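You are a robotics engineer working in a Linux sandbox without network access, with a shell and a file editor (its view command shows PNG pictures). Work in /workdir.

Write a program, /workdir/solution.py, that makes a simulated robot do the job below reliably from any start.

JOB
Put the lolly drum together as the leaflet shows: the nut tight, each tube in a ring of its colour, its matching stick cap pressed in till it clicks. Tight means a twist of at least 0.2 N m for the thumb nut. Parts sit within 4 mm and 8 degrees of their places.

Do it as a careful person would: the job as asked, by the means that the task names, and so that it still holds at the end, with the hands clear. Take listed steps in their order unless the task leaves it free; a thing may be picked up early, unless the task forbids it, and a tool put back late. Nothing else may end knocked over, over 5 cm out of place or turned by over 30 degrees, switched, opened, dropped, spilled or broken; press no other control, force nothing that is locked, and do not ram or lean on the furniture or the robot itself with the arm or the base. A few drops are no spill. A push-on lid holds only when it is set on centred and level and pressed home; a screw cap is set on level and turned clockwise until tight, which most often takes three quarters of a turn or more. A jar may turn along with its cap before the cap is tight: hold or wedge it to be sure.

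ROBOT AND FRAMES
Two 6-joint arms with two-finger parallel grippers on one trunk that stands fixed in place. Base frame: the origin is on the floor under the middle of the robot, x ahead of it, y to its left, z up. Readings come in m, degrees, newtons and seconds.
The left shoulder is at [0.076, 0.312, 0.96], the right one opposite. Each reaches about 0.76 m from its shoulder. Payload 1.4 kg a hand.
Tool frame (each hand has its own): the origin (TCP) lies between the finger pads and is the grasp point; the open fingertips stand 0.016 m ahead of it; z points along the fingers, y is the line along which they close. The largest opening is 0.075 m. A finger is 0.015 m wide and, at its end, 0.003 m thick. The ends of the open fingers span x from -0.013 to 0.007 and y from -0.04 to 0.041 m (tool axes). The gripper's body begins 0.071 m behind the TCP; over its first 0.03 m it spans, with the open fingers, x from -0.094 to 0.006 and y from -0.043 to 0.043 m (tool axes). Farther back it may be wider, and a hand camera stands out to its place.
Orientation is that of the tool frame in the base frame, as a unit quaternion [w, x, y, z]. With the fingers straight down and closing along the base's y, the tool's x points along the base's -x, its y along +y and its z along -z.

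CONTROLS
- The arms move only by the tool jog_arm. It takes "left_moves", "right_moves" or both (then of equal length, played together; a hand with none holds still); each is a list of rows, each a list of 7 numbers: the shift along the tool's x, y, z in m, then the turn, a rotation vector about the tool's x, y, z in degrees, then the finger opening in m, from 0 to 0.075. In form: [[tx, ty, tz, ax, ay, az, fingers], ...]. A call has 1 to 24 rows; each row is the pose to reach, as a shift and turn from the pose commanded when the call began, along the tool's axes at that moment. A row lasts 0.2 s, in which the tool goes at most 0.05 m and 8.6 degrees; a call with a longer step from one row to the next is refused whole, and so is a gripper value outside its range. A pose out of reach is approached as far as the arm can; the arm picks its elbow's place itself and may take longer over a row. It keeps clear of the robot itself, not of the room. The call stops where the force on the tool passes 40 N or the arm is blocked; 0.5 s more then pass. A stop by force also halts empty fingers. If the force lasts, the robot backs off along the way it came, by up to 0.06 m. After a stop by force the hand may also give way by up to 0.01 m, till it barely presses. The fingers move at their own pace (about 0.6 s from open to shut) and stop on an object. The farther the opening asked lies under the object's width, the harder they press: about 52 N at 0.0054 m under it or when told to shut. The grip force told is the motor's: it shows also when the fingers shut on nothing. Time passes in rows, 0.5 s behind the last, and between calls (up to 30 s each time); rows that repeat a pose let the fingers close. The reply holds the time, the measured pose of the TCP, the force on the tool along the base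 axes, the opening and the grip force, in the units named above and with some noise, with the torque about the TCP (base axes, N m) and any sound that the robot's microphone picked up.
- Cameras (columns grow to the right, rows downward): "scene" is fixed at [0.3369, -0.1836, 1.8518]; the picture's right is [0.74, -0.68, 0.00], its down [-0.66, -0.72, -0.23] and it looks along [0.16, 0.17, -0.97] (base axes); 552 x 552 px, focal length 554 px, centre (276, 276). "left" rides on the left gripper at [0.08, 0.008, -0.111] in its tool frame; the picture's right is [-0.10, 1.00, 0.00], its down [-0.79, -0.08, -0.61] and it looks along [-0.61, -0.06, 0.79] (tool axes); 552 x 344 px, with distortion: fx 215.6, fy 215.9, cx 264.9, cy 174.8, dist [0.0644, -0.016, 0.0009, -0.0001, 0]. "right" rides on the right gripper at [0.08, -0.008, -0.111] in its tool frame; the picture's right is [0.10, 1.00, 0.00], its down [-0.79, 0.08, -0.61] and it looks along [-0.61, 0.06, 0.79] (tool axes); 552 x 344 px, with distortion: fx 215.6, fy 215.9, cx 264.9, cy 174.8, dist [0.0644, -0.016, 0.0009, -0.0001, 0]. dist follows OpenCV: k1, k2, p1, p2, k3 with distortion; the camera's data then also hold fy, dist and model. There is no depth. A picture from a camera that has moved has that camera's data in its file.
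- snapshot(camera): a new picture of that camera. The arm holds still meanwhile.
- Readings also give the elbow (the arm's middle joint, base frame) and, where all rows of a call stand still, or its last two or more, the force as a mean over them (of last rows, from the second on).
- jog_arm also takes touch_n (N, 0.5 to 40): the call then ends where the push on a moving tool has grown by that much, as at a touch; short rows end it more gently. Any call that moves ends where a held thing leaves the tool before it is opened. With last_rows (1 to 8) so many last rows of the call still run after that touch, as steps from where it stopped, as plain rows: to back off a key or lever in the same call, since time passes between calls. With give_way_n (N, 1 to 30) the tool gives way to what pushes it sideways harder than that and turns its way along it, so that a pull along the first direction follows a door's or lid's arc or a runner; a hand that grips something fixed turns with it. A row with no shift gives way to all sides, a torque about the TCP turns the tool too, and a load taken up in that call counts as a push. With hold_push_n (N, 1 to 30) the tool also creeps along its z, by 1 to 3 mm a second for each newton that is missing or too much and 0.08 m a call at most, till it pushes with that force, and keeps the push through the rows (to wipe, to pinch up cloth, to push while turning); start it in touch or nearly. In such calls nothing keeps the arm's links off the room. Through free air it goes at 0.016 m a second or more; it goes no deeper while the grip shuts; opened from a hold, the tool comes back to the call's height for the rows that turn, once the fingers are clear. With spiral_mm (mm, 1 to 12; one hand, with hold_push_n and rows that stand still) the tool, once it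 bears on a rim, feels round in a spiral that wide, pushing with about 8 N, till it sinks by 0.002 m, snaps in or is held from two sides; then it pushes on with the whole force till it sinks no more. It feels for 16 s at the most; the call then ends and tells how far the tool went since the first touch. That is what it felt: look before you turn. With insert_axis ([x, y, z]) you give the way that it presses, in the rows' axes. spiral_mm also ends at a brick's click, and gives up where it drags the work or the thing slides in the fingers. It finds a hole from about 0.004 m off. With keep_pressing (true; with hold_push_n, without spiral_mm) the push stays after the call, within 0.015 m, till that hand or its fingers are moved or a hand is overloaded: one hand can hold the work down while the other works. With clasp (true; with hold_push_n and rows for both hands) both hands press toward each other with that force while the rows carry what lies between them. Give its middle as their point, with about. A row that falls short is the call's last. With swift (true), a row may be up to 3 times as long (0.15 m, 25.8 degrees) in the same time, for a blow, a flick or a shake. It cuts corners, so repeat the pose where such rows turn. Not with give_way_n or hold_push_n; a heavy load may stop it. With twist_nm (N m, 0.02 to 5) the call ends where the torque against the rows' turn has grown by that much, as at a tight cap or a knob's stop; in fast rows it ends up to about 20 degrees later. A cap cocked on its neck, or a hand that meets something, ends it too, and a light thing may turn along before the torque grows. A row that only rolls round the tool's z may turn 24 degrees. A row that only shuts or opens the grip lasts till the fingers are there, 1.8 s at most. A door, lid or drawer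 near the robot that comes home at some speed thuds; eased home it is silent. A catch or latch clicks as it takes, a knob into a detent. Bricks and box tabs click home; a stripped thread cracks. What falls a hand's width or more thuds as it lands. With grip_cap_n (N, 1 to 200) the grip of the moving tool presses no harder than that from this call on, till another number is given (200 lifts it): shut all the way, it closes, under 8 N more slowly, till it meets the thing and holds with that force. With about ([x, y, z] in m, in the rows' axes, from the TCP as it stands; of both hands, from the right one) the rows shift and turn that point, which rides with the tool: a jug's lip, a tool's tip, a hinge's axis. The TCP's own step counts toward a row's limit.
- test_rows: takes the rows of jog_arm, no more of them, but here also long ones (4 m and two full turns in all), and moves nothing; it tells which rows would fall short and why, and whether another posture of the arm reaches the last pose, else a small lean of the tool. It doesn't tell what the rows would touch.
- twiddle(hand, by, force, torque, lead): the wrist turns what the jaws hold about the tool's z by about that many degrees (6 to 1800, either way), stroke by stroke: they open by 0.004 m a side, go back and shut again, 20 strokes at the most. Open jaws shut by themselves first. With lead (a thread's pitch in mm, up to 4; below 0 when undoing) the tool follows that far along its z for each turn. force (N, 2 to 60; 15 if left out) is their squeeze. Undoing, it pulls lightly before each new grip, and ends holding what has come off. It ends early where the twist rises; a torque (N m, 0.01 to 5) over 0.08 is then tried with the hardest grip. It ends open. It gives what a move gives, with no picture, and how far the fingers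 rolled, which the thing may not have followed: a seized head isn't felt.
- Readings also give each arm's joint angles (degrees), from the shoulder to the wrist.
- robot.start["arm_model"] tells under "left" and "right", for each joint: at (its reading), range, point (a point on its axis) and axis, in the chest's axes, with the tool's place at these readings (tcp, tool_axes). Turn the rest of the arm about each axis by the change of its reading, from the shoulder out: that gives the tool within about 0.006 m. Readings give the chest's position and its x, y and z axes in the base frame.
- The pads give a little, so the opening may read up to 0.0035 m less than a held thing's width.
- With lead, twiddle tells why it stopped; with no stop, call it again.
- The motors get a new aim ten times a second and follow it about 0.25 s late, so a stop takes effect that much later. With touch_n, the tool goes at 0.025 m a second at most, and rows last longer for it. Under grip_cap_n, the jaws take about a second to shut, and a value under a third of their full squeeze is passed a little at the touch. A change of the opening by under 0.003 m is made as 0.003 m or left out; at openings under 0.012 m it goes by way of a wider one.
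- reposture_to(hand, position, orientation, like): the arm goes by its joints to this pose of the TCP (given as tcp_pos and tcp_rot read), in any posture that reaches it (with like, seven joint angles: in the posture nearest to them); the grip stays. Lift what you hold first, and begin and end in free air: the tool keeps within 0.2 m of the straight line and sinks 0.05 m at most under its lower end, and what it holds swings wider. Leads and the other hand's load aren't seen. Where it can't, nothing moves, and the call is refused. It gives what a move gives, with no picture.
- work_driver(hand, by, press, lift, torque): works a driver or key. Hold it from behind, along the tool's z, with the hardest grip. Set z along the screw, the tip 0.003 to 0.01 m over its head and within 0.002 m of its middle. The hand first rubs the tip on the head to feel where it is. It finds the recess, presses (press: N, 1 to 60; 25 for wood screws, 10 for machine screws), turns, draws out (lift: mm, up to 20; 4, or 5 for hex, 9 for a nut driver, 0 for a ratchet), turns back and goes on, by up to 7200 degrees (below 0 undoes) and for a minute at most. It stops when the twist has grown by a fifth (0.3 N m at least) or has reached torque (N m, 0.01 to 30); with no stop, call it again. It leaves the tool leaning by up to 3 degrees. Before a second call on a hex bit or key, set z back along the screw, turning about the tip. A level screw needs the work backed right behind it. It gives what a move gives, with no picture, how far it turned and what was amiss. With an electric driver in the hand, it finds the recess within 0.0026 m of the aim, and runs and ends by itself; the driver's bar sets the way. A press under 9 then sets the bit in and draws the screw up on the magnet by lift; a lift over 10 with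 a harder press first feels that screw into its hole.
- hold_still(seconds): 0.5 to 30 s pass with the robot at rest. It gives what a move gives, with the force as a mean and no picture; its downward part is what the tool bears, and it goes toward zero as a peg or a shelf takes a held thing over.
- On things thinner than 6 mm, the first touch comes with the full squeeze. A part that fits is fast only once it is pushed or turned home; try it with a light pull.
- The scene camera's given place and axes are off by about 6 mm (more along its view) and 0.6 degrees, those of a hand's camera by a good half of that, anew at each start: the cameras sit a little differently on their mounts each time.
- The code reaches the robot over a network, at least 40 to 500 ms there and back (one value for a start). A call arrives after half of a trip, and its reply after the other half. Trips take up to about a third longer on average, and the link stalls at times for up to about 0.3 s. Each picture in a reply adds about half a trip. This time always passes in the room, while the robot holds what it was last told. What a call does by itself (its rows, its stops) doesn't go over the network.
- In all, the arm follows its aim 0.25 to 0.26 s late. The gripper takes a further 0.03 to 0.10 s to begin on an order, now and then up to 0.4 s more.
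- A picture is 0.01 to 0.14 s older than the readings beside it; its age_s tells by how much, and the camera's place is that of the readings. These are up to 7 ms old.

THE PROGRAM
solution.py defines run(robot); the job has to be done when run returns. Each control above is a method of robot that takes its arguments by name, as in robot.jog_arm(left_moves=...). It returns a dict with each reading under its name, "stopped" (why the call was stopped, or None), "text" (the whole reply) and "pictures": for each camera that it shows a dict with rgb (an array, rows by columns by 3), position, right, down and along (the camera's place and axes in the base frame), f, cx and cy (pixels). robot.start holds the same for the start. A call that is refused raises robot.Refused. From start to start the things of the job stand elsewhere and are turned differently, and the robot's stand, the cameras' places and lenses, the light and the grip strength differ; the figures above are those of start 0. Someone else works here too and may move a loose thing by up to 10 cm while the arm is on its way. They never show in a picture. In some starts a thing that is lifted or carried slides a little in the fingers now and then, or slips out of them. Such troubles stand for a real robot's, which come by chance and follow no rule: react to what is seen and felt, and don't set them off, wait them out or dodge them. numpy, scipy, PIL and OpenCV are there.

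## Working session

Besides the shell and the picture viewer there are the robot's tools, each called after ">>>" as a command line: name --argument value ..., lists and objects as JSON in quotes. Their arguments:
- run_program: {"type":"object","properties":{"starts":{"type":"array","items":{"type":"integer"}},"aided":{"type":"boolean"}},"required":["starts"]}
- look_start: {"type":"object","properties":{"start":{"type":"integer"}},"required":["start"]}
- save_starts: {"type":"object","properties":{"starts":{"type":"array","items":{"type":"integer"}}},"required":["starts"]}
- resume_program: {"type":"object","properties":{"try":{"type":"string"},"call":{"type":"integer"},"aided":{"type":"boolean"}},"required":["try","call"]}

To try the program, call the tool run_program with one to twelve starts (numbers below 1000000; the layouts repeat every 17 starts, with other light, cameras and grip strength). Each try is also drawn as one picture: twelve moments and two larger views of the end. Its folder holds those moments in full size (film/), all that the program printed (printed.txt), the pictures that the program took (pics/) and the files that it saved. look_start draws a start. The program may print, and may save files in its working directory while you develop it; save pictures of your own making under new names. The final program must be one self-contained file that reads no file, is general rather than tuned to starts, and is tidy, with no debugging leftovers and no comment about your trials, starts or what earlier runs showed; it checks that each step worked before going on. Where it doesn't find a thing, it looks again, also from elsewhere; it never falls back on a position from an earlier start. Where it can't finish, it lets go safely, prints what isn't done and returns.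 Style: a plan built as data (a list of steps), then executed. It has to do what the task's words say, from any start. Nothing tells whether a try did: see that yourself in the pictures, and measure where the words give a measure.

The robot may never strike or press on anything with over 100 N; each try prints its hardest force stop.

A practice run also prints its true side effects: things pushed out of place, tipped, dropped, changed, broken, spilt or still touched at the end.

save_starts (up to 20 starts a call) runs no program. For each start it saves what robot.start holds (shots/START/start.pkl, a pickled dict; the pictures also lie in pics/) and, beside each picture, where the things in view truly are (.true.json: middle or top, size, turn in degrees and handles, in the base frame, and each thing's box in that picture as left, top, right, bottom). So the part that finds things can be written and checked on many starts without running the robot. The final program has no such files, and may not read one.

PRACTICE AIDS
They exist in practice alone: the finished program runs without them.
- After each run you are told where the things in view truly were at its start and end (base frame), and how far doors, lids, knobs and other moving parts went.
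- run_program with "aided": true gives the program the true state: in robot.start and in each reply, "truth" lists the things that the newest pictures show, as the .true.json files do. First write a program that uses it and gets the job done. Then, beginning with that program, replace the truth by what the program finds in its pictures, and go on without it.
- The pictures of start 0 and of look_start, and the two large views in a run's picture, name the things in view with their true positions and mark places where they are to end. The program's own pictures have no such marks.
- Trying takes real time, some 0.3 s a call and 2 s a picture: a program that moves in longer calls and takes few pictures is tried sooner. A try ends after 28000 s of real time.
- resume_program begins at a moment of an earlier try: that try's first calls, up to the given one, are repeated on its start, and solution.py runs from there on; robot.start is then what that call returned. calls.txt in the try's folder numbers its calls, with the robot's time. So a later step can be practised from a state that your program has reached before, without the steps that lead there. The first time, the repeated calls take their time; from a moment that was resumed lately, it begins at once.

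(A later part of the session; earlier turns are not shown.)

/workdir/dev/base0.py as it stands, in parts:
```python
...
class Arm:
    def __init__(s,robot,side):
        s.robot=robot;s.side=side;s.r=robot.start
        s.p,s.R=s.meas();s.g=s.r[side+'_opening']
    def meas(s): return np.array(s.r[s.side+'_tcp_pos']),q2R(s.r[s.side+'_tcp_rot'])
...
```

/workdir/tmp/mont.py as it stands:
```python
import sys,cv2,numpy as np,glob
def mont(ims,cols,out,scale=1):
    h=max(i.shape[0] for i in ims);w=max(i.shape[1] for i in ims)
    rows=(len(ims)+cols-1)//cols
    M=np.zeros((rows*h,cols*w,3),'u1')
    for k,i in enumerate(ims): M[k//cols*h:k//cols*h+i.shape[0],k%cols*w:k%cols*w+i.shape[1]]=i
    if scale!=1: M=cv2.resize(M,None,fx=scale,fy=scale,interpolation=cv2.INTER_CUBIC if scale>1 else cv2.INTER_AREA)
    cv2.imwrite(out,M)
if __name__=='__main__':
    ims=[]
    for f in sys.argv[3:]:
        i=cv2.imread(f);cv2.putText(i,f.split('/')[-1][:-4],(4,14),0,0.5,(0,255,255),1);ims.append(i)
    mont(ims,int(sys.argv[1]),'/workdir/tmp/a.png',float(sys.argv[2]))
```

>>> run_program --starts '[0,5,10]' --aided true

```text
start 0: the program ran to its end; ended at 76 s after 69 calls; force stops 0; side effects: none; picture: runs/005_start0/film.png
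truly, at the start (base frame, m): lolly drum middle [0.617, 0.057, 0.787], turned -85.0 degrees; drum plate middle [0.658, 0.321, 0.734], turned -99.0 degrees; red lolly tube middle [0.501, -0.102, 0.774], turned -83.0 degrees; green lolly tube middle [0.438, -0.11, 0.774], turned -83.0 degrees; orange lolly tube middle [0.509, -0.166, 0.774], turned -83.0 degrees; red lolly tube middle [0.452, -0.237, 0.774], turned -83.0 degrees; green lolly tube middle [0.516, -0.23, 0.774], turned -83.0 degrees; orange lolly tube middle [0.445, -0.173, 0.774], turned -83.0 degrees; thumb nut middle [0.446, 0.043, 0.728], turned -113.0 degrees; red stick cap middle [0.449, 0.217, 0.771], turned -84.0 degrees; green stick cap middle [0.505, 0.223, 0.771], turned -84.0 degrees; orange stick cap middle [0.438, 0.324, 0.771], turned -84.0 degrees; red stick cap middle [0.499, 0.277, 0.771], turned -84.0 degrees; green stick cap middle [0.443, 0.271, 0.771], turned -84.0 degrees; orange stick cap middle [0.493, 0.33, 0.771], turned -84.0 degrees; stick holder middle [0.471, 0.274, 0.747], turned -84.0 degrees
truly, at the end (base frame, m): lolly drum middle [0.617, 0.057, 0.787], turned -85.0 degrees; drum plate middle [0.658, 0.321, 0.734], turned -99.0 degrees; red lolly tube middle [0.501, -0.102, 0.774], turned -83.0 degrees; green lolly tube middle [0.438, -0.11, 0.774], turned -83.0 degrees; orange lolly tube middle [0.509, -0.166, 0.774], turned -83.0 degrees; red lolly tube middle [0.452, -0.237, 0.774], turned -83.0 degrees; green lolly tube middle [0.516, -0.23, 0.774], turned -83.0 degrees; orange lolly tube middle [0.445, -0.173, 0.774], turned -83.0 degrees; thumb nut middle [0.446, 0.043, 0.728], turned -113.0 degrees; red stick cap middle [0.449, 0.217, 0.771], turned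 -84.0 degrees; green stick cap middle [0.505, 0.223, 0.771], turned -84.0 degrees; orange stick cap middle [0.438, 0.324, 0.771], turned -84.0 degrees; red stick cap middle [0.499, 0.277, 0.771], turned -84.0 degrees; green stick cap middle [0.443, 0.271, 0.771], turned -84.0 degrees; orange stick cap middle [0.493, 0.33, 0.771], turned -84.0 degrees; tube holder middle [0.477, -0.17, 0.74], turned -83.0 degrees

start 5: the program crashed; ended at 0 s after 1 calls; force stops 0; side effects: none; picture: runs/005_start5/film.png
truly, at the start (base frame, m): lolly drum middle [0.568, 0.042, 0.787], turned -89.0 degrees; drum plate middle [0.658, 0.266, 0.734], turned -88.0 degrees; red lolly tube middle [0.512, -0.151, 0.774], turned -73.0 degrees; green lolly tube middle [0.451, -0.17, 0.774], turned -73.0 degrees; orange lolly tube middle [0.531, -0.213, 0.774], turned -73.0 degrees; red lolly tube middle [0.489, -0.293, 0.774], turned -73.0 degrees; green lolly tube middle [0.55, -0.274, 0.774], turned -73.0 degrees; orange lolly tube middle [0.47, -0.231, 0.774], turned -73.0 degrees; thumb nut middle [0.432, 0.05, 0.728], turned -114.0 degrees; red stick cap middle [0.433, 0.2, 0.771], turned -103.0 degrees; green stick cap middle [0.488, 0.187, 0.771], turned -103.0 degrees; orange stick cap middle [0.458, 0.305, 0.771], turned -103.0 degrees; red stick cap middle [0.5, 0.24, 0.771], turned -103.0 degrees; green stick cap middle [0.446, 0.253, 0.771], turned -103.0 degrees; orange stick cap middle [0.513, 0.292, 0.771], turned -103.0 degrees; stick holder middle [0.473, 0.246, 0.747], turned -103.0 degrees
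truly, at the end (base frame, m): lolly drum middle [0.568, 0.042, 0.787], turned -89.0 degrees; drum plate middle [0.658, 0.266, 0.734], turned -88.0 degrees; red lolly tube middle [0.512, -0.151, 0.774], turned -73.0 degrees; green lolly tube middle [0.451, -0.17, 0.774], turned -73.0 degrees; orange lolly tube middle [0.531, -0.213, 0.774], turned -73.0 degrees; red lolly tube middle [0.489, -0.293, 0.774], turned -73.0 degrees; green lolly tube middle [0.55, -0.274, 0.774], turned -73.0 degrees; orange lolly tube middle [0.47, -0.231, 0.774], turned -73.0 degrees; thumb nut middle [0.432, 0.05, 0.728], turned -114.0 degrees; red stick cap middle [0.433, 0.2, 0.771], turned -103.0 degrees; green stick cap middle [0.488, 0.187, 0.771], turned -103.0 degrees; orange stick cap middle [0.458, 0.305, 0.771], turned -103.0 degrees; red stick cap middle [0.5, 0.24, 0.771], turned -103.0 degrees; green stick cap middle [0.446, 0.253, 0.771], turned -103.0 degrees; orange stick cap middle [0.513, 0.292, 0.771], turned -103.0 degrees; stick holder middle [0.473, 0.246, 0.747], turned -103.0 degrees
Traceback (most recent call last):
  File "solution.py", line 41, in run
    L.go([0.35,0.33,0.98],ori(0,10))
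    ~~~~^^^^^^^^^^^^^^^^^^^^^^^^^^^^
  File "solution.py", line 23, in go
    s.r=s.robot.jog_arm(**{s.side+'_moves':rows},**kw);s.p,s.R=part[-1];s.g=g
        ~~~~~~~~~~~~~~~^^^^^^^^^^^^^^^^^^^^^^^^^^^^^^^
Refused: 0.0751 is not a number from 0 to 0.075

start 10: the program ran to its end; ended at 92 s after 69 calls; force stops 0; side effects: none; picture: runs/005_start10/film.png
truly, at the start (base frame, m): lolly drum middle [0.57, 0.054, 0.787], turned -92.0 degrees; drum plate middle [0.654, 0.295, 0.734], turned -83.0 degrees; red lolly tube middle [0.589, -0.159, 0.774], turned -87.0 degrees; green lolly tube middle [0.525, -0.163, 0.774], turned -87.0 degrees; orange lolly tube middle [0.592, -0.223, 0.774], turned -87.0 degrees; red lolly tube middle [0.532, -0.29, 0.774], turned -87.0 degrees; green lolly tube middle [0.596, -0.287, 0.774], turned -87.0 degrees; orange lolly tube middle [0.528, -0.227, 0.774], turned -87.0 degrees; thumb nut middle [0.435, -0.006, 0.728], turned -63.0 degrees; red stick cap middle [0.441, 0.21, 0.771], turned -94.0 degrees; green stick cap middle [0.497, 0.207, 0.771], turned -94.0 degrees; orange stick cap middle [0.448, 0.318, 0.771], turned -94.0 degrees; red stick cap middle [0.501, 0.261, 0.771], turned -94.0 degrees; green stick cap middle [0.445, 0.264, 0.771], turned -94.0 degrees; orange stick cap middle [0.504, 0.315, 0.771], turned -94.0 degrees; stick holder middle [0.473, 0.263, 0.747], turned -94.0 degrees
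truly, at the end (base frame, m): lolly drum middle [0.57, 0.054, 0.787], turned -92.0 degrees; drum plate middle [0.654, 0.295, 0.734], turned -83.0 degrees; red lolly tube middle [0.589, -0.159, 0.774], turned -87.0 degrees; green lolly tube middle [0.525, -0.163, 0.774], turned -87.0 degrees; orange lolly tube middle [0.592, -0.223, 0.774], turned -87.0 degrees; red lolly tube middle [0.532, -0.29, 0.774], turned -87.0 degrees; green lolly tube middle [0.596, -0.287, 0.774], turned -87.0 degrees; orange lolly tube middle [0.528, -0.227, 0.774], turned -87.0 degrees; thumb nut middle [0.435, -0.006, 0.728], turned -63.0 degrees; red stick cap middle [0.441, 0.21, 0.771], turned -94.0 degrees; green stick cap middle [0.497, 0.207, 0.771], turned -94.0 degrees; red stick cap middle [0.501, 0.261, 0.771], turned -94.0 degrees; green stick cap middle [0.445, 0.264, 0.771], turned -94.0 degrees; orange stick cap middle [0.504, 0.315, 0.771], turned -94.0 degrees; stick holder middle [0.473, 0.263, 0.747], turned -94.0 degrees; tube holder middle [0.56, -0.225, 0.74], turned -87.0 degrees
```

```bash
cd /workdir; sed -i "s/s.g=s.r\[side+'_opening'\]/s.g=min(0.075,s.r[side+'_opening'])/" dev/base0.py; python3 tmp/mont.py 4 0.75 $(ls runs/005_start10/pics/*.png | grep -v /000)
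```

```text
(no output)
```

View /workdir/tmp/a.png

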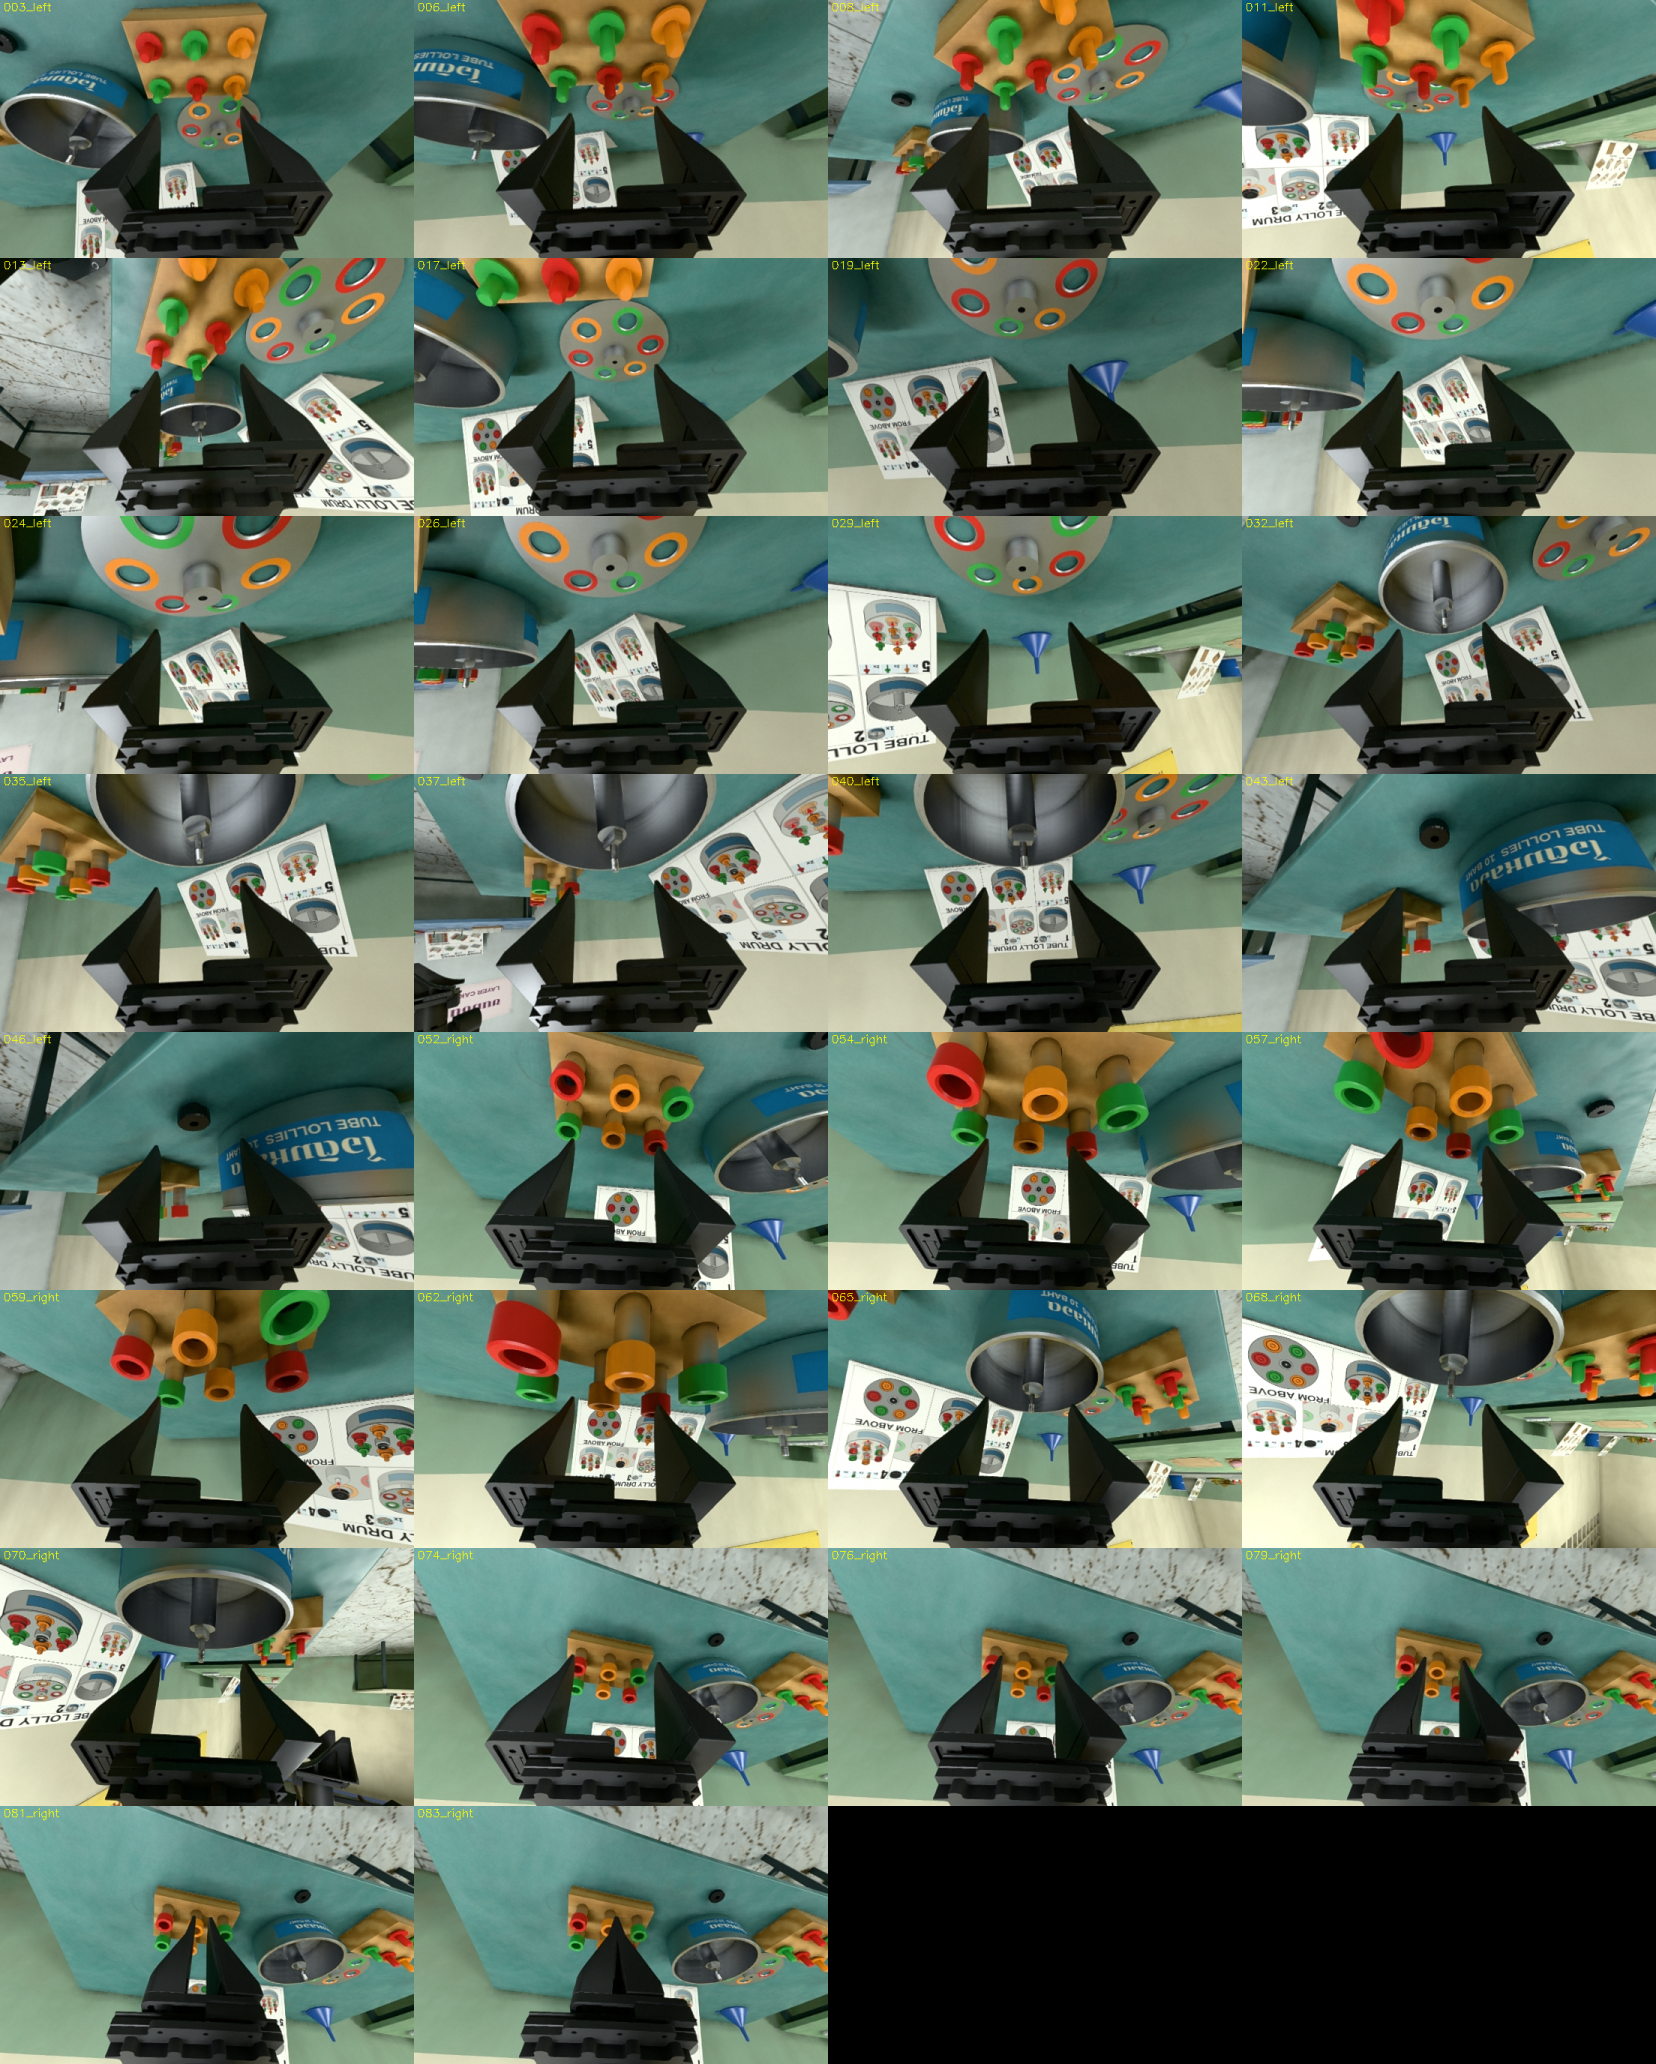

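```bash
cd /workdir; python3 - <<'EOF'
import cv2,numpy as np,sys
sys.path.insert(0,'tmp');from mont import mont
fs=['runs/005_start10/pics/006_left.png','runs/005_start10/pics/054_right.png','runs/003_start0/pics/004_left.png','runs/003_start0/pics/026_right.png','shots/5/pics/000_scene.png']
ims=[]
for f in fs:
    im=cv2.imread(f)
    im=im[:200,100:460] if 'scene' not in f else cv2.resize(im[130:330,150:510],(360,200))
    hsv=cv2.cvtColor(im.astype('f4')/255,cv2.COLOR_BGR2HSV)
    h=(hsv[...,0]+20)%360
    ims+= [im,cv2.applyColorMap(np.clip(h/80*255,0,255).astype('u1'),cv2.COLORMAP_TURBO),cv2.applyColorMap((hsv[...,1]*255).astype('u1'),cv2.COLORMAP_TURBO)]
bar=cv2.applyColorMap(np.tile(np.linspace(0,255,360).astype('u1'),(20,1)),cv2.COLORMAP_TURBO)
for k in range(11): cv2.line(bar,(36*k,0),(36*k,10),(255,255,255))
ims[1][-20:]=bar;ims[2][-20:]=bar
mont(ims,3,'tmp/a.png',1.3)
im=cv2.imread('runs/005_start10/pics/024_left.png')
print(im[82,135:160,::-1].T)
EOF
```

```text
[[152 155 154 157 156 154 155 157 168 191 221 238 246 250 250 249 250 250
  248 246 235 192 150 121 111]
 [166 164 161 162 161 159 158 156 153 155 160 157 154 154 154 152 153 153
  152 155 160 140 121 110 111]
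 [165 163 159 160 159 158 158 151 139 122 103  80  65  60  59  59  59  59
   60  71  89  90  90  89  95]]
```

View /workdir/tmp/a.png

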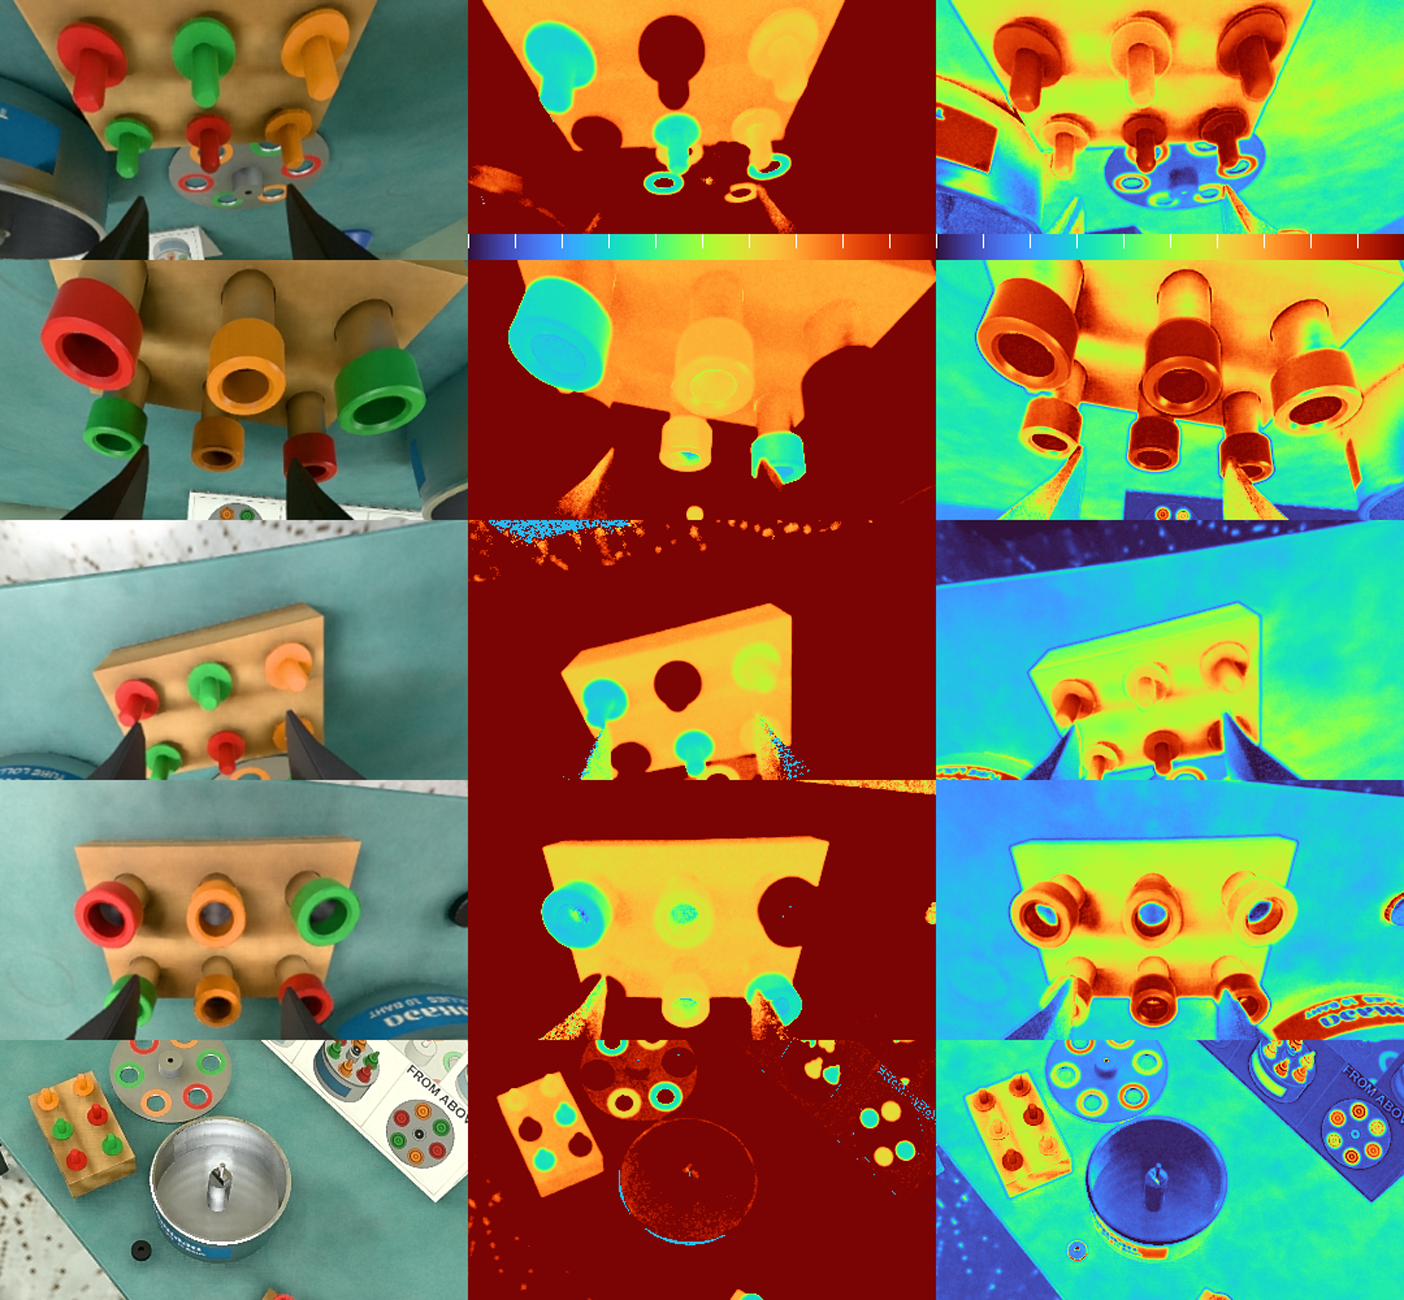

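```bash
cd /workdir; cat > dev/vis.py <<'EOF'
import numpy as np, cv2
from scipy.spatial.transform import Rotation
UP = np.array([0.0, 0.0, 1.0])
COLOURS = ('red', 'green', 'orange')


def rot(vec):
    return Rotation.from_rotvec(vec).as_matrix()


def rot_z(degrees):
    return rot(UP * np.radians(degrees))


def ramp(x, zero, one):
    return np.clip((x - zero) / (one - zero), 0.0, 1.0)


class View:
    """A picture with its camera."""

    def __init__(self, pic):
        self.rgb = np.asarray(pic['rgb'], np.float32)
        u, _, vt = np.linalg.svd(np.column_stack([pic['right'], pic['down'], pic['along']]))
        self.R, self.p = u @ vt, np.array(pic['position'], float)
        self.f = np.array([pic['f'], pic.get('fy', pic['f'])])
        self.c = np.array([pic['cx'], pic['cy']]) - 0.5
        self.dist = np.array(pic.get('dist', np.zeros(5)), float)
        self.size = np.array(self.rgb.shape[1::-1])
        smooth = cv2.GaussianBlur(self.rgb, (0, 0), 0.7)
        hue, sat, val = cv2.split(cv2.cvtColor(smooth / 255, cv2.COLOR_RGB2HSV))
        hue = (hue + 60) % 360 - 60
        lit = ramp(sat * val, 0.08, 0.2)
        self.maps = {
            'red': lit * ramp(sat, 0.25, 0.6) * ramp(hue, 22, 8) * ramp(hue, -35, -20),
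            'orange': lit * ramp(sat, 0.25, 0.6) * ramp(hue, 8, 18) * ramp(hue, 46, 26),
            'green': lit * ramp(sat, 0.2, 0.5) * ramp(hue, 70, 100) * ramp(hue, 165, 145),
            'dark': ramp(val, 0.36, 0.14) * (1 - ramp(sat * val, 0.08, 0.16)),
            'steel': ramp(sat, 0.4, 0.15) * ramp(val, 0.15, 0.3),
            'bright': val}

    def distort(self, xy):
        k1, k2, p1, p2, k3 = self.dist
        x, y = xy[..., 0], xy[..., 1]
        r2 = np.minimum(x * x + y * y, 3.5)
        k = 1 + r2 * (k1 + r2 * (k2 + r2 * k3))
        return np.stack([x * k + 2 * p1 * x * y + p2 * (r2 + 2 * x * x),
                         y * k + p1 * (r2 + 2 * y * y) + 2 * p2 * x * y], -1)

    def project(self, points):
        q = (points - self.p) @ self.R
        return self.distort(q[..., :2] / np.maximum(q[..., 2:], 1e-3)) * self.f + self.c

    def rays(self, pixels):
        want = (pixels - self.c) / self.f
        xy = want.copy()
        for _ in range(6):
            xy += want - self.distort(xy)
        return np.concatenate([xy, np.ones_like(xy[..., :1])], -1) @ self.R.T

    def on_level(self, pixels, z):
        d = self.rays(np.asarray(pixels, float))
        return self.p + d * (z - self.p[2]) / d[..., 2:]

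    def shows(self, pixels, margin=3):
        return np.all((pixels > margin) & (pixels < self.size - 1 - margin), -1)

    @staticmethod
    def sample(image, pixels):
        xy = np.ascontiguousarray(pixels, np.float32)
        return cv2.remap(image, xy, None, cv2.INTER_LINEAR, borderMode=cv2.BORDER_REPLICATE)


class Body:
    """Upright cylinders (x, y, radius, foot, top, paint) that move as one."""

    def __init__(self, pieces, p, R=np.eye(3)):
        self.pieces, self.p, self.R = pieces, np.array(p, float), R
        self.support, self.error = 0.0, np.inf

    def at(self, local):
        return self.p + np.asarray(local) @ self.R.T

    @property
    def yaw(self):
        return np.degrees(np.arctan2(self.R[1, 0], self.R[0, 0]))

    def depths(self, origin, rays):
        """How far along each ray each piece is met (inf where it is missed)."""
        x, y, r, z0, z1 = np.array([piece[:5] for piece in self.pieces]).T
        o, d = (origin - self.p) @ self.R, rays @ self.R
        dx, dy, dz = (d[:, k:k + 1] for k in range(3))
        ox, oy = o[0] - x, o[1] - y
        a, b = dx * dx + dy * dy + 1e-12, ox * dx + oy * dy
        square = b * b - a * (ox * ox + oy * oy - r * r)
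        root = np.sqrt(np.maximum(square, 0))
        ta, tb = (z0 - o[2]) / dz, (z1 - o[2]) / dz
        near = np.maximum((-b - root) / a, np.minimum(ta, tb))
        far = np.minimum((-b + root) / a, np.maximum(ta, tb))
        return np.where((square > 0) & (near <= far) & (near > 0), near, np.inf)

    def outline(self, view, others=(), spacing=2.5):
        """Visible edge points: body coordinates, picture normals, paints inside and outside."""
        eye = (view.p - self.p) @ self.R
        points, tangents, outward, owner = [], [], [], []
        for k, (x, y, r, z0, z1, paint) in enumerate(self.pieces):
            if paint == 'blind':
                continue
            step = spacing * np.linalg.norm(eye - (x, y, z1)) / view.f[0]
            a = np.linspace(0, 2 * np.pi, int(np.clip(2 * np.pi * r / step, 12, 160)), endpoint=False)
            radial = np.stack([np.cos(a), np.sin(a), 0 * a], -1)
            for z in ([z1] if z1 - z0 < 5e-4 else [z0, z1]):
                points.append((x, y, z) + r * radial)
                tangents.append(np.cross(UP, radial))
                outward.append(radial)
                owner.append(np.full(len(a), k))
            gap = np.hypot(eye[0] - x, eye[1] - y)
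            count = int(min((z1 - z0) * gap / np.linalg.norm(eye - (x, y, z1)) / step, 30))
            if count and gap > r:
                z = z0 + (np.arange(count) + 0.5) * (z1 - z0) / count
                for sign in (-1, 1):
                    a = np.arctan2(eye[1] - y, eye[0] - x) + sign * np.arccos(r / gap)
                    side = np.array([np.cos(a), np.sin(a), 0])
                    points.append((x, y, 0) + r * side + np.outer(z, UP))
                    tangents.append(np.tile(UP, (count, 1)))
                    outward.append(np.tile(side, (count, 1)))
                    owner.append(np.full(count, k))
        points, tangents, outward, owner = map(np.concatenate, (points, tangents, outward, owner))
        pixels = view.project(self.at(points))
        depth = (self.at(points) - view.p) @ view.R[:, 2]
        along = view.project(self.at(points + 1e-4 * tangents)) - pixels
        normals = along[:, ::-1] * (1, -1) / (np.linalg.norm(along, axis=1, keepdims=True) + 1e-9)
        away = view.project(self.at(points + 1e-4 * outward)) - pixels
        normals *= np.where(np.sum(normals * away, 1, keepdims=True) < 0, -1, 1)
        bodies = [self, *others]
        paints = np.array([piece[5] for body in bodies for piece in body.pieces] + ['none'])

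        def met(offset):
            rays = view.rays(pixels + offset * normals)
            table = np.hstack([body.depths(view.p, rays) for body in bodies] + [np.full((len(rays), 1), 99.0)])
            return table.argmin(1), table.min(1)
        (inner, _), (outer, outer_depth) = met(-0.6), met(0.6)
        keep = view.shows(pixels) & (depth > 0.02) & (inner == owner) & (outer != owner)
        keep &= (outer_depth > depth - 0.004) & (paints[inner] != paints[outer])
        return points[keep], normals[keep], paints[inner][keep], paints[outer][keep]


def contrast(view, pixels, inner, outer):
    """For profiles of pixels across edges: a value that falls where the expected edge is."""
    out = np.zeros(pixels.shape[:2], np.float32)
    known = np.zeros(len(pixels), bool)
    for paint in (*COLOURS, 'dark'):
        for side, sign in ((inner, 1), (outer, -1)):
            pick = (side == paint) & ~known
            if paint in COLOURS:
                pick &= inner != 'bore'
            if pick.any():
                out[pick] = sign * view.sample(view.maps[paint], pixels[pick])
                known |= pick
    for side, sign, paint in ((inner, -1, 'bore'), (inner, 1, 'shiny'), (outer, -1, 'shiny')):
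        pick = (side == paint) & ~known
        if pick.any():
            out[pick] = sign * 2 * view.sample(view.maps['bright'], pixels[pick])
            known |= pick
    return out, known


def find_edges(view, pixels, normals, inner, outer, reach):
    """Where the edge truly lies along each normal (pixels), and how plain it is."""
    steps = np.arange(-reach - 3, reach + 3.1, 0.5)
    path = pixels[:, None] + steps[:, None] * normals[:, None]
    rgb = view.sample(view.rgb, path)
    value, known = contrast(view, path, inner, outer)
    change = np.linalg.norm(rgb[:, 4:-8] - rgb[:, 8:-4], axis=2) / 80
    fall = value[:, 3:-9] - value[:, 9:-3]
    response = np.where(known[:, None], np.maximum(fall, 0) * np.sqrt(np.minimum(change, 1.5) + 0.1), change)
    offsets = steps[6:-6]
    best = np.argmax(np.minimum(response, 0.3 + 0.2 * response) * (1 - 0.3 * (offsets / reach) ** 2), 1)
    rows = np.arange(len(pixels))
    window = rgb[rows[:, None], best[:, None] + np.arange(1, 12)]
    way = window[:, 0] - window[:, -1]
    slope = np.maximum(np.einsum('nkc,nc->nk', window[:, :-2] - window[:, 2:], way), 0) ** 2 + 1e-6
    found = offsets[best] + slope @ np.arange(-2, 2.1, 0.5) / slope.sum(1)
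    weight = ramp(response[rows, best], 0.05, 0.25)
    dark = view.sample(view.maps['dark'], path)[rows[:, None], best[:, None] + np.array([0, 12])].max(1)
    by_finger = (dark > 0.6) & (inner != 'dark') & (inner != 'bore') & (outer != 'dark')
    return found, np.where(by_finger, 0.0, weight)


def shift_onto(view, body, others, reach):
    """Slide the body across the picture to where its outline matches best."""
    points, normals, inner, outer = body.outline(view, others, spacing=5)
    if len(points) < 8:
        return
    pixels = view.project(body.at(points))
    line = np.arange(-reach, reach + 1, 2.0)
    shifts = np.stack(np.meshgrid(line, line), -1).reshape(-1, 2)
    a, b = ((pixels + s * normals)[:, None] + shifts for s in (-2.5, 2.5))
    (inside, known), (outside, _) = contrast(view, a, inner, outer), contrast(view, b, inner, outer)
    change = np.linalg.norm(view.sample(view.rgb, a) - view.sample(view.rgb, b), axis=2) / 160
    score = np.where(known[:, None], np.clip(inside - outside, -0.3, 0.6), np.minimum(change, 0.3)).mean(0)
    best = shifts[np.argmax(score * (1 - 0.15 * np.sum(shifts ** 2, 1) / reach ** 2))]
    middle = body.at(points.mean(0))
    ray = view.rays(view.project(middle) + best)
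    body.p = body.p + view.p + ray * np.linalg.norm(middle - view.p) / np.linalg.norm(ray) - middle


def fit(view, body, others=(), slide=0, reaches=(6, 4, 2.5, 2), shift=(0.02, 0.02, 0.02), tilt=5.0, yaw=10.0):
    """Fit the body's pose to the picture; shift (m), tilt and yaw (degrees) say how far it may be off."""
    p0, R0 = body.p.copy(), body.R.copy()
    prior = np.diag(1 / np.array([*shift, *np.radians([tilt, tilt, yaw])]) ** 2)
    body.support, body.error, body.seen = 0.0, np.inf, 0
    if slide:
        shift_onto(view, body, others, slide)
    for reach in reaches:
        points, normals, inner, outer = body.outline(view, others)
        if len(points) < 8:
            return body
        pixels = view.project(body.at(points))
        offset, weight = find_edges(view, pixels, normals, inner, outer, reach)
        target = np.sum(pixels * normals, 1) + offset
        for scale in (reach, reach / 2, reach / 3):
            world = body.at(points)
            across = np.sum(view.project(world) * normals, 1)
            slope = np.stack([np.sum(view.project(world + e) * normals, 1) - across for e in 1e-5 * np.eye(3)], 1) / 1e-5
            J = np.hstack([slope, np.cross(world - body.p, slope)])
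            miss = target - across
            w = weight / (1 + (miss / scale) ** 2) ** 2 / 1.5 ** 2
            drift = np.concatenate([body.p - p0, Rotation.from_matrix(body.R @ R0.T).as_rotvec()])
            H = J.T @ (J * w[:, None]) + prior
            step = np.linalg.solve(H, J.T @ (w * miss) - prior @ drift)
            body.p, body.R = body.p + step[:3], rot(step[3:]) @ body.R
        miss = miss - J @ step
    good = (weight > 0.3) & (np.abs(miss) < 1.0)
    body.seen, body.support = int(good.sum()), good.mean()
    body.error = float(np.sqrt(np.mean(miss[good] ** 2))) if good.any() else np.inf
    body.spread = np.sqrt(np.diag(np.linalg.inv(H)))
    body.dbg = (points, normals, inner, outer, target, weight, miss)
    return body
EOF
cat > dev/dbg.py <<'EOF'
import sys;sys.path[:0]=['/workdir/dev','/workdir/tmp']
import numpy as np,cv2,pickle
from mont import mont
np.set_printoptions(precision=4,suppress=True,linewidth=200)
def draw(view,bodies,S=2,crop=None,label=''):
    im=cv2.resize(np.clip(view.rgb,0,255).astype('u1')[:,:,::-1].copy(),None,fx=S,fy=S,interpolation=cv2.INTER_CUBIC)
    allp=[]
    for b in bodies:
        if hasattr(b,'dbg'):
            pts,n,i,o,t,w,m=b.dbg
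        else:
            pts,n,i,o=b.outline(view);w=np.zeros(len(pts));m=w
        px=view.project(b.at(pts));allp.append(px)
        for p,ww,mm in zip(px,w,m):
            c=(255,255,255) if ww>0.3 and abs(mm)<1 else ((255,0,255) if ww>0.3 else (255,0,0))
            x,y=np.round((p+0.5)*S-0.5).astype(int)
            cv2.rectangle(im,(x,y),(x+(S>1),y+(S>1)),c,-1)
    if crop:
        a=np.concatenate(allp);c=((a.min(0)+a.max(0))/2*S).astype(int) if len(a) else np.array([100,100])
        w,h=crop
        im=cv2.copyMakeBorder(im,h,h,w,w,0)[c[1]+h//2:c[1]+h//2+h,c[0]+w//2:c[0]+w//2+w].copy()
    cv2.putText(im,label,(4,14),0,0.5,(0,255,255),1)
    return im
EOF
cat > tmp/v1.py <<'EOF'
import sys;sys.path[:0]=['/workdir/dev']
from dbg import *
from vis import *
def plate(P=0.070,ro=0.021,ri=0.0135,t=0.004,hub=0.016,R=0.097):
    L=[(0,0,R,t-1e-5,t,'steel'),(0,0,hub,t,0.028,'blind'),(0,0,0.0035,0.028,0.0281,'bore')]
    for k in range(6):
        a=np.radians(60*k);x,y=P*np.cos(a),P*np.sin(a)
        L+=[(x,y,ro,t,t+1e-4,COLOURS[k%3]),(x,y,ri,t,t+2e-4,'hole')]
    return L
ims=[]
for run in ('005_start0','005_start10'):
    log=pickle.load(open(f'runs/{run}/log.pkl','rb'))
    for k in range(5,11):
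        r=log[k];v=View(r['pictures']['left']);T=[x for x in r['truth'] if 'plate' in x['name']][0]
        b=Body(plate(),[*T['centre'][:2],0.72],rot_z(T['yaw']));p0=b.p.copy();R0=b.R
        fit(v,b,slide=30,reaches=(10,8,6,4,2.5,2))
        print(k,(b.p-p0)*1e3,np.degrees(Rotation.from_matrix(b.R@R0.T).as_rotvec()).round(1),'sup %.2f err %.2f'%(b.support,b.error),b.seen)
        ims.append(draw(v,[b],2,(540,300)))
mont(ims,3,'tmp/a.png')
EOF
python3 tmp/v1.py
```

```text
5 [ 8.6987 -0.4325 12.1237] [-0.7 -3.   0.7] sup 0.53 err 0.42 279
6 [10.5724 -2.5516 12.5333] [-0.6 -1.7  0.5] sup 0.41 err 0.43 205
7 [ 6.0855  3.2917 10.7712] [-1.  -2.5  0.4] sup 0.47 err 0.44 219
8 [ 6.3723  0.7674 10.2797] [-0.1 -1.8  1.6] sup 0.39 err 0.50 256
9 [ 6.5246  2.8441 11.6594] [-1.  -2.6  0.4] sup 0.47 err 0.45 223
10 [10.0018 -2.8139  9.5221] [-1.5 -3.2  0.7] sup 0.45 err 0.50 219
5 [-1.2434 -0.4147 -4.906 ] [-0.2  0.8 -0. ] sup 0.53 err 0.40 276
6 [ 1.0349 -1.2205 -4.5539] [0.3 0.9 1.1] sup 0.50 err 0.46 207
7 [ 0.1066  1.2095 -3.1345] [-1.1  0.5 -0.4] sup 0.49 err 0.46 203
8 [ 3.4531 -2.4192 -2.9538] [0.2 1.2 0.2] sup 0.44 err 0.47 259
9 [ 0.3704  0.8052 -2.2996] [-1.1  0.6 -0.4] sup 0.49 err 0.47 205
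10 [ 0.5179  2.138  -4.5366] [-0.7  0.8 -0.6] sup 0.51 err 0.45 214
```

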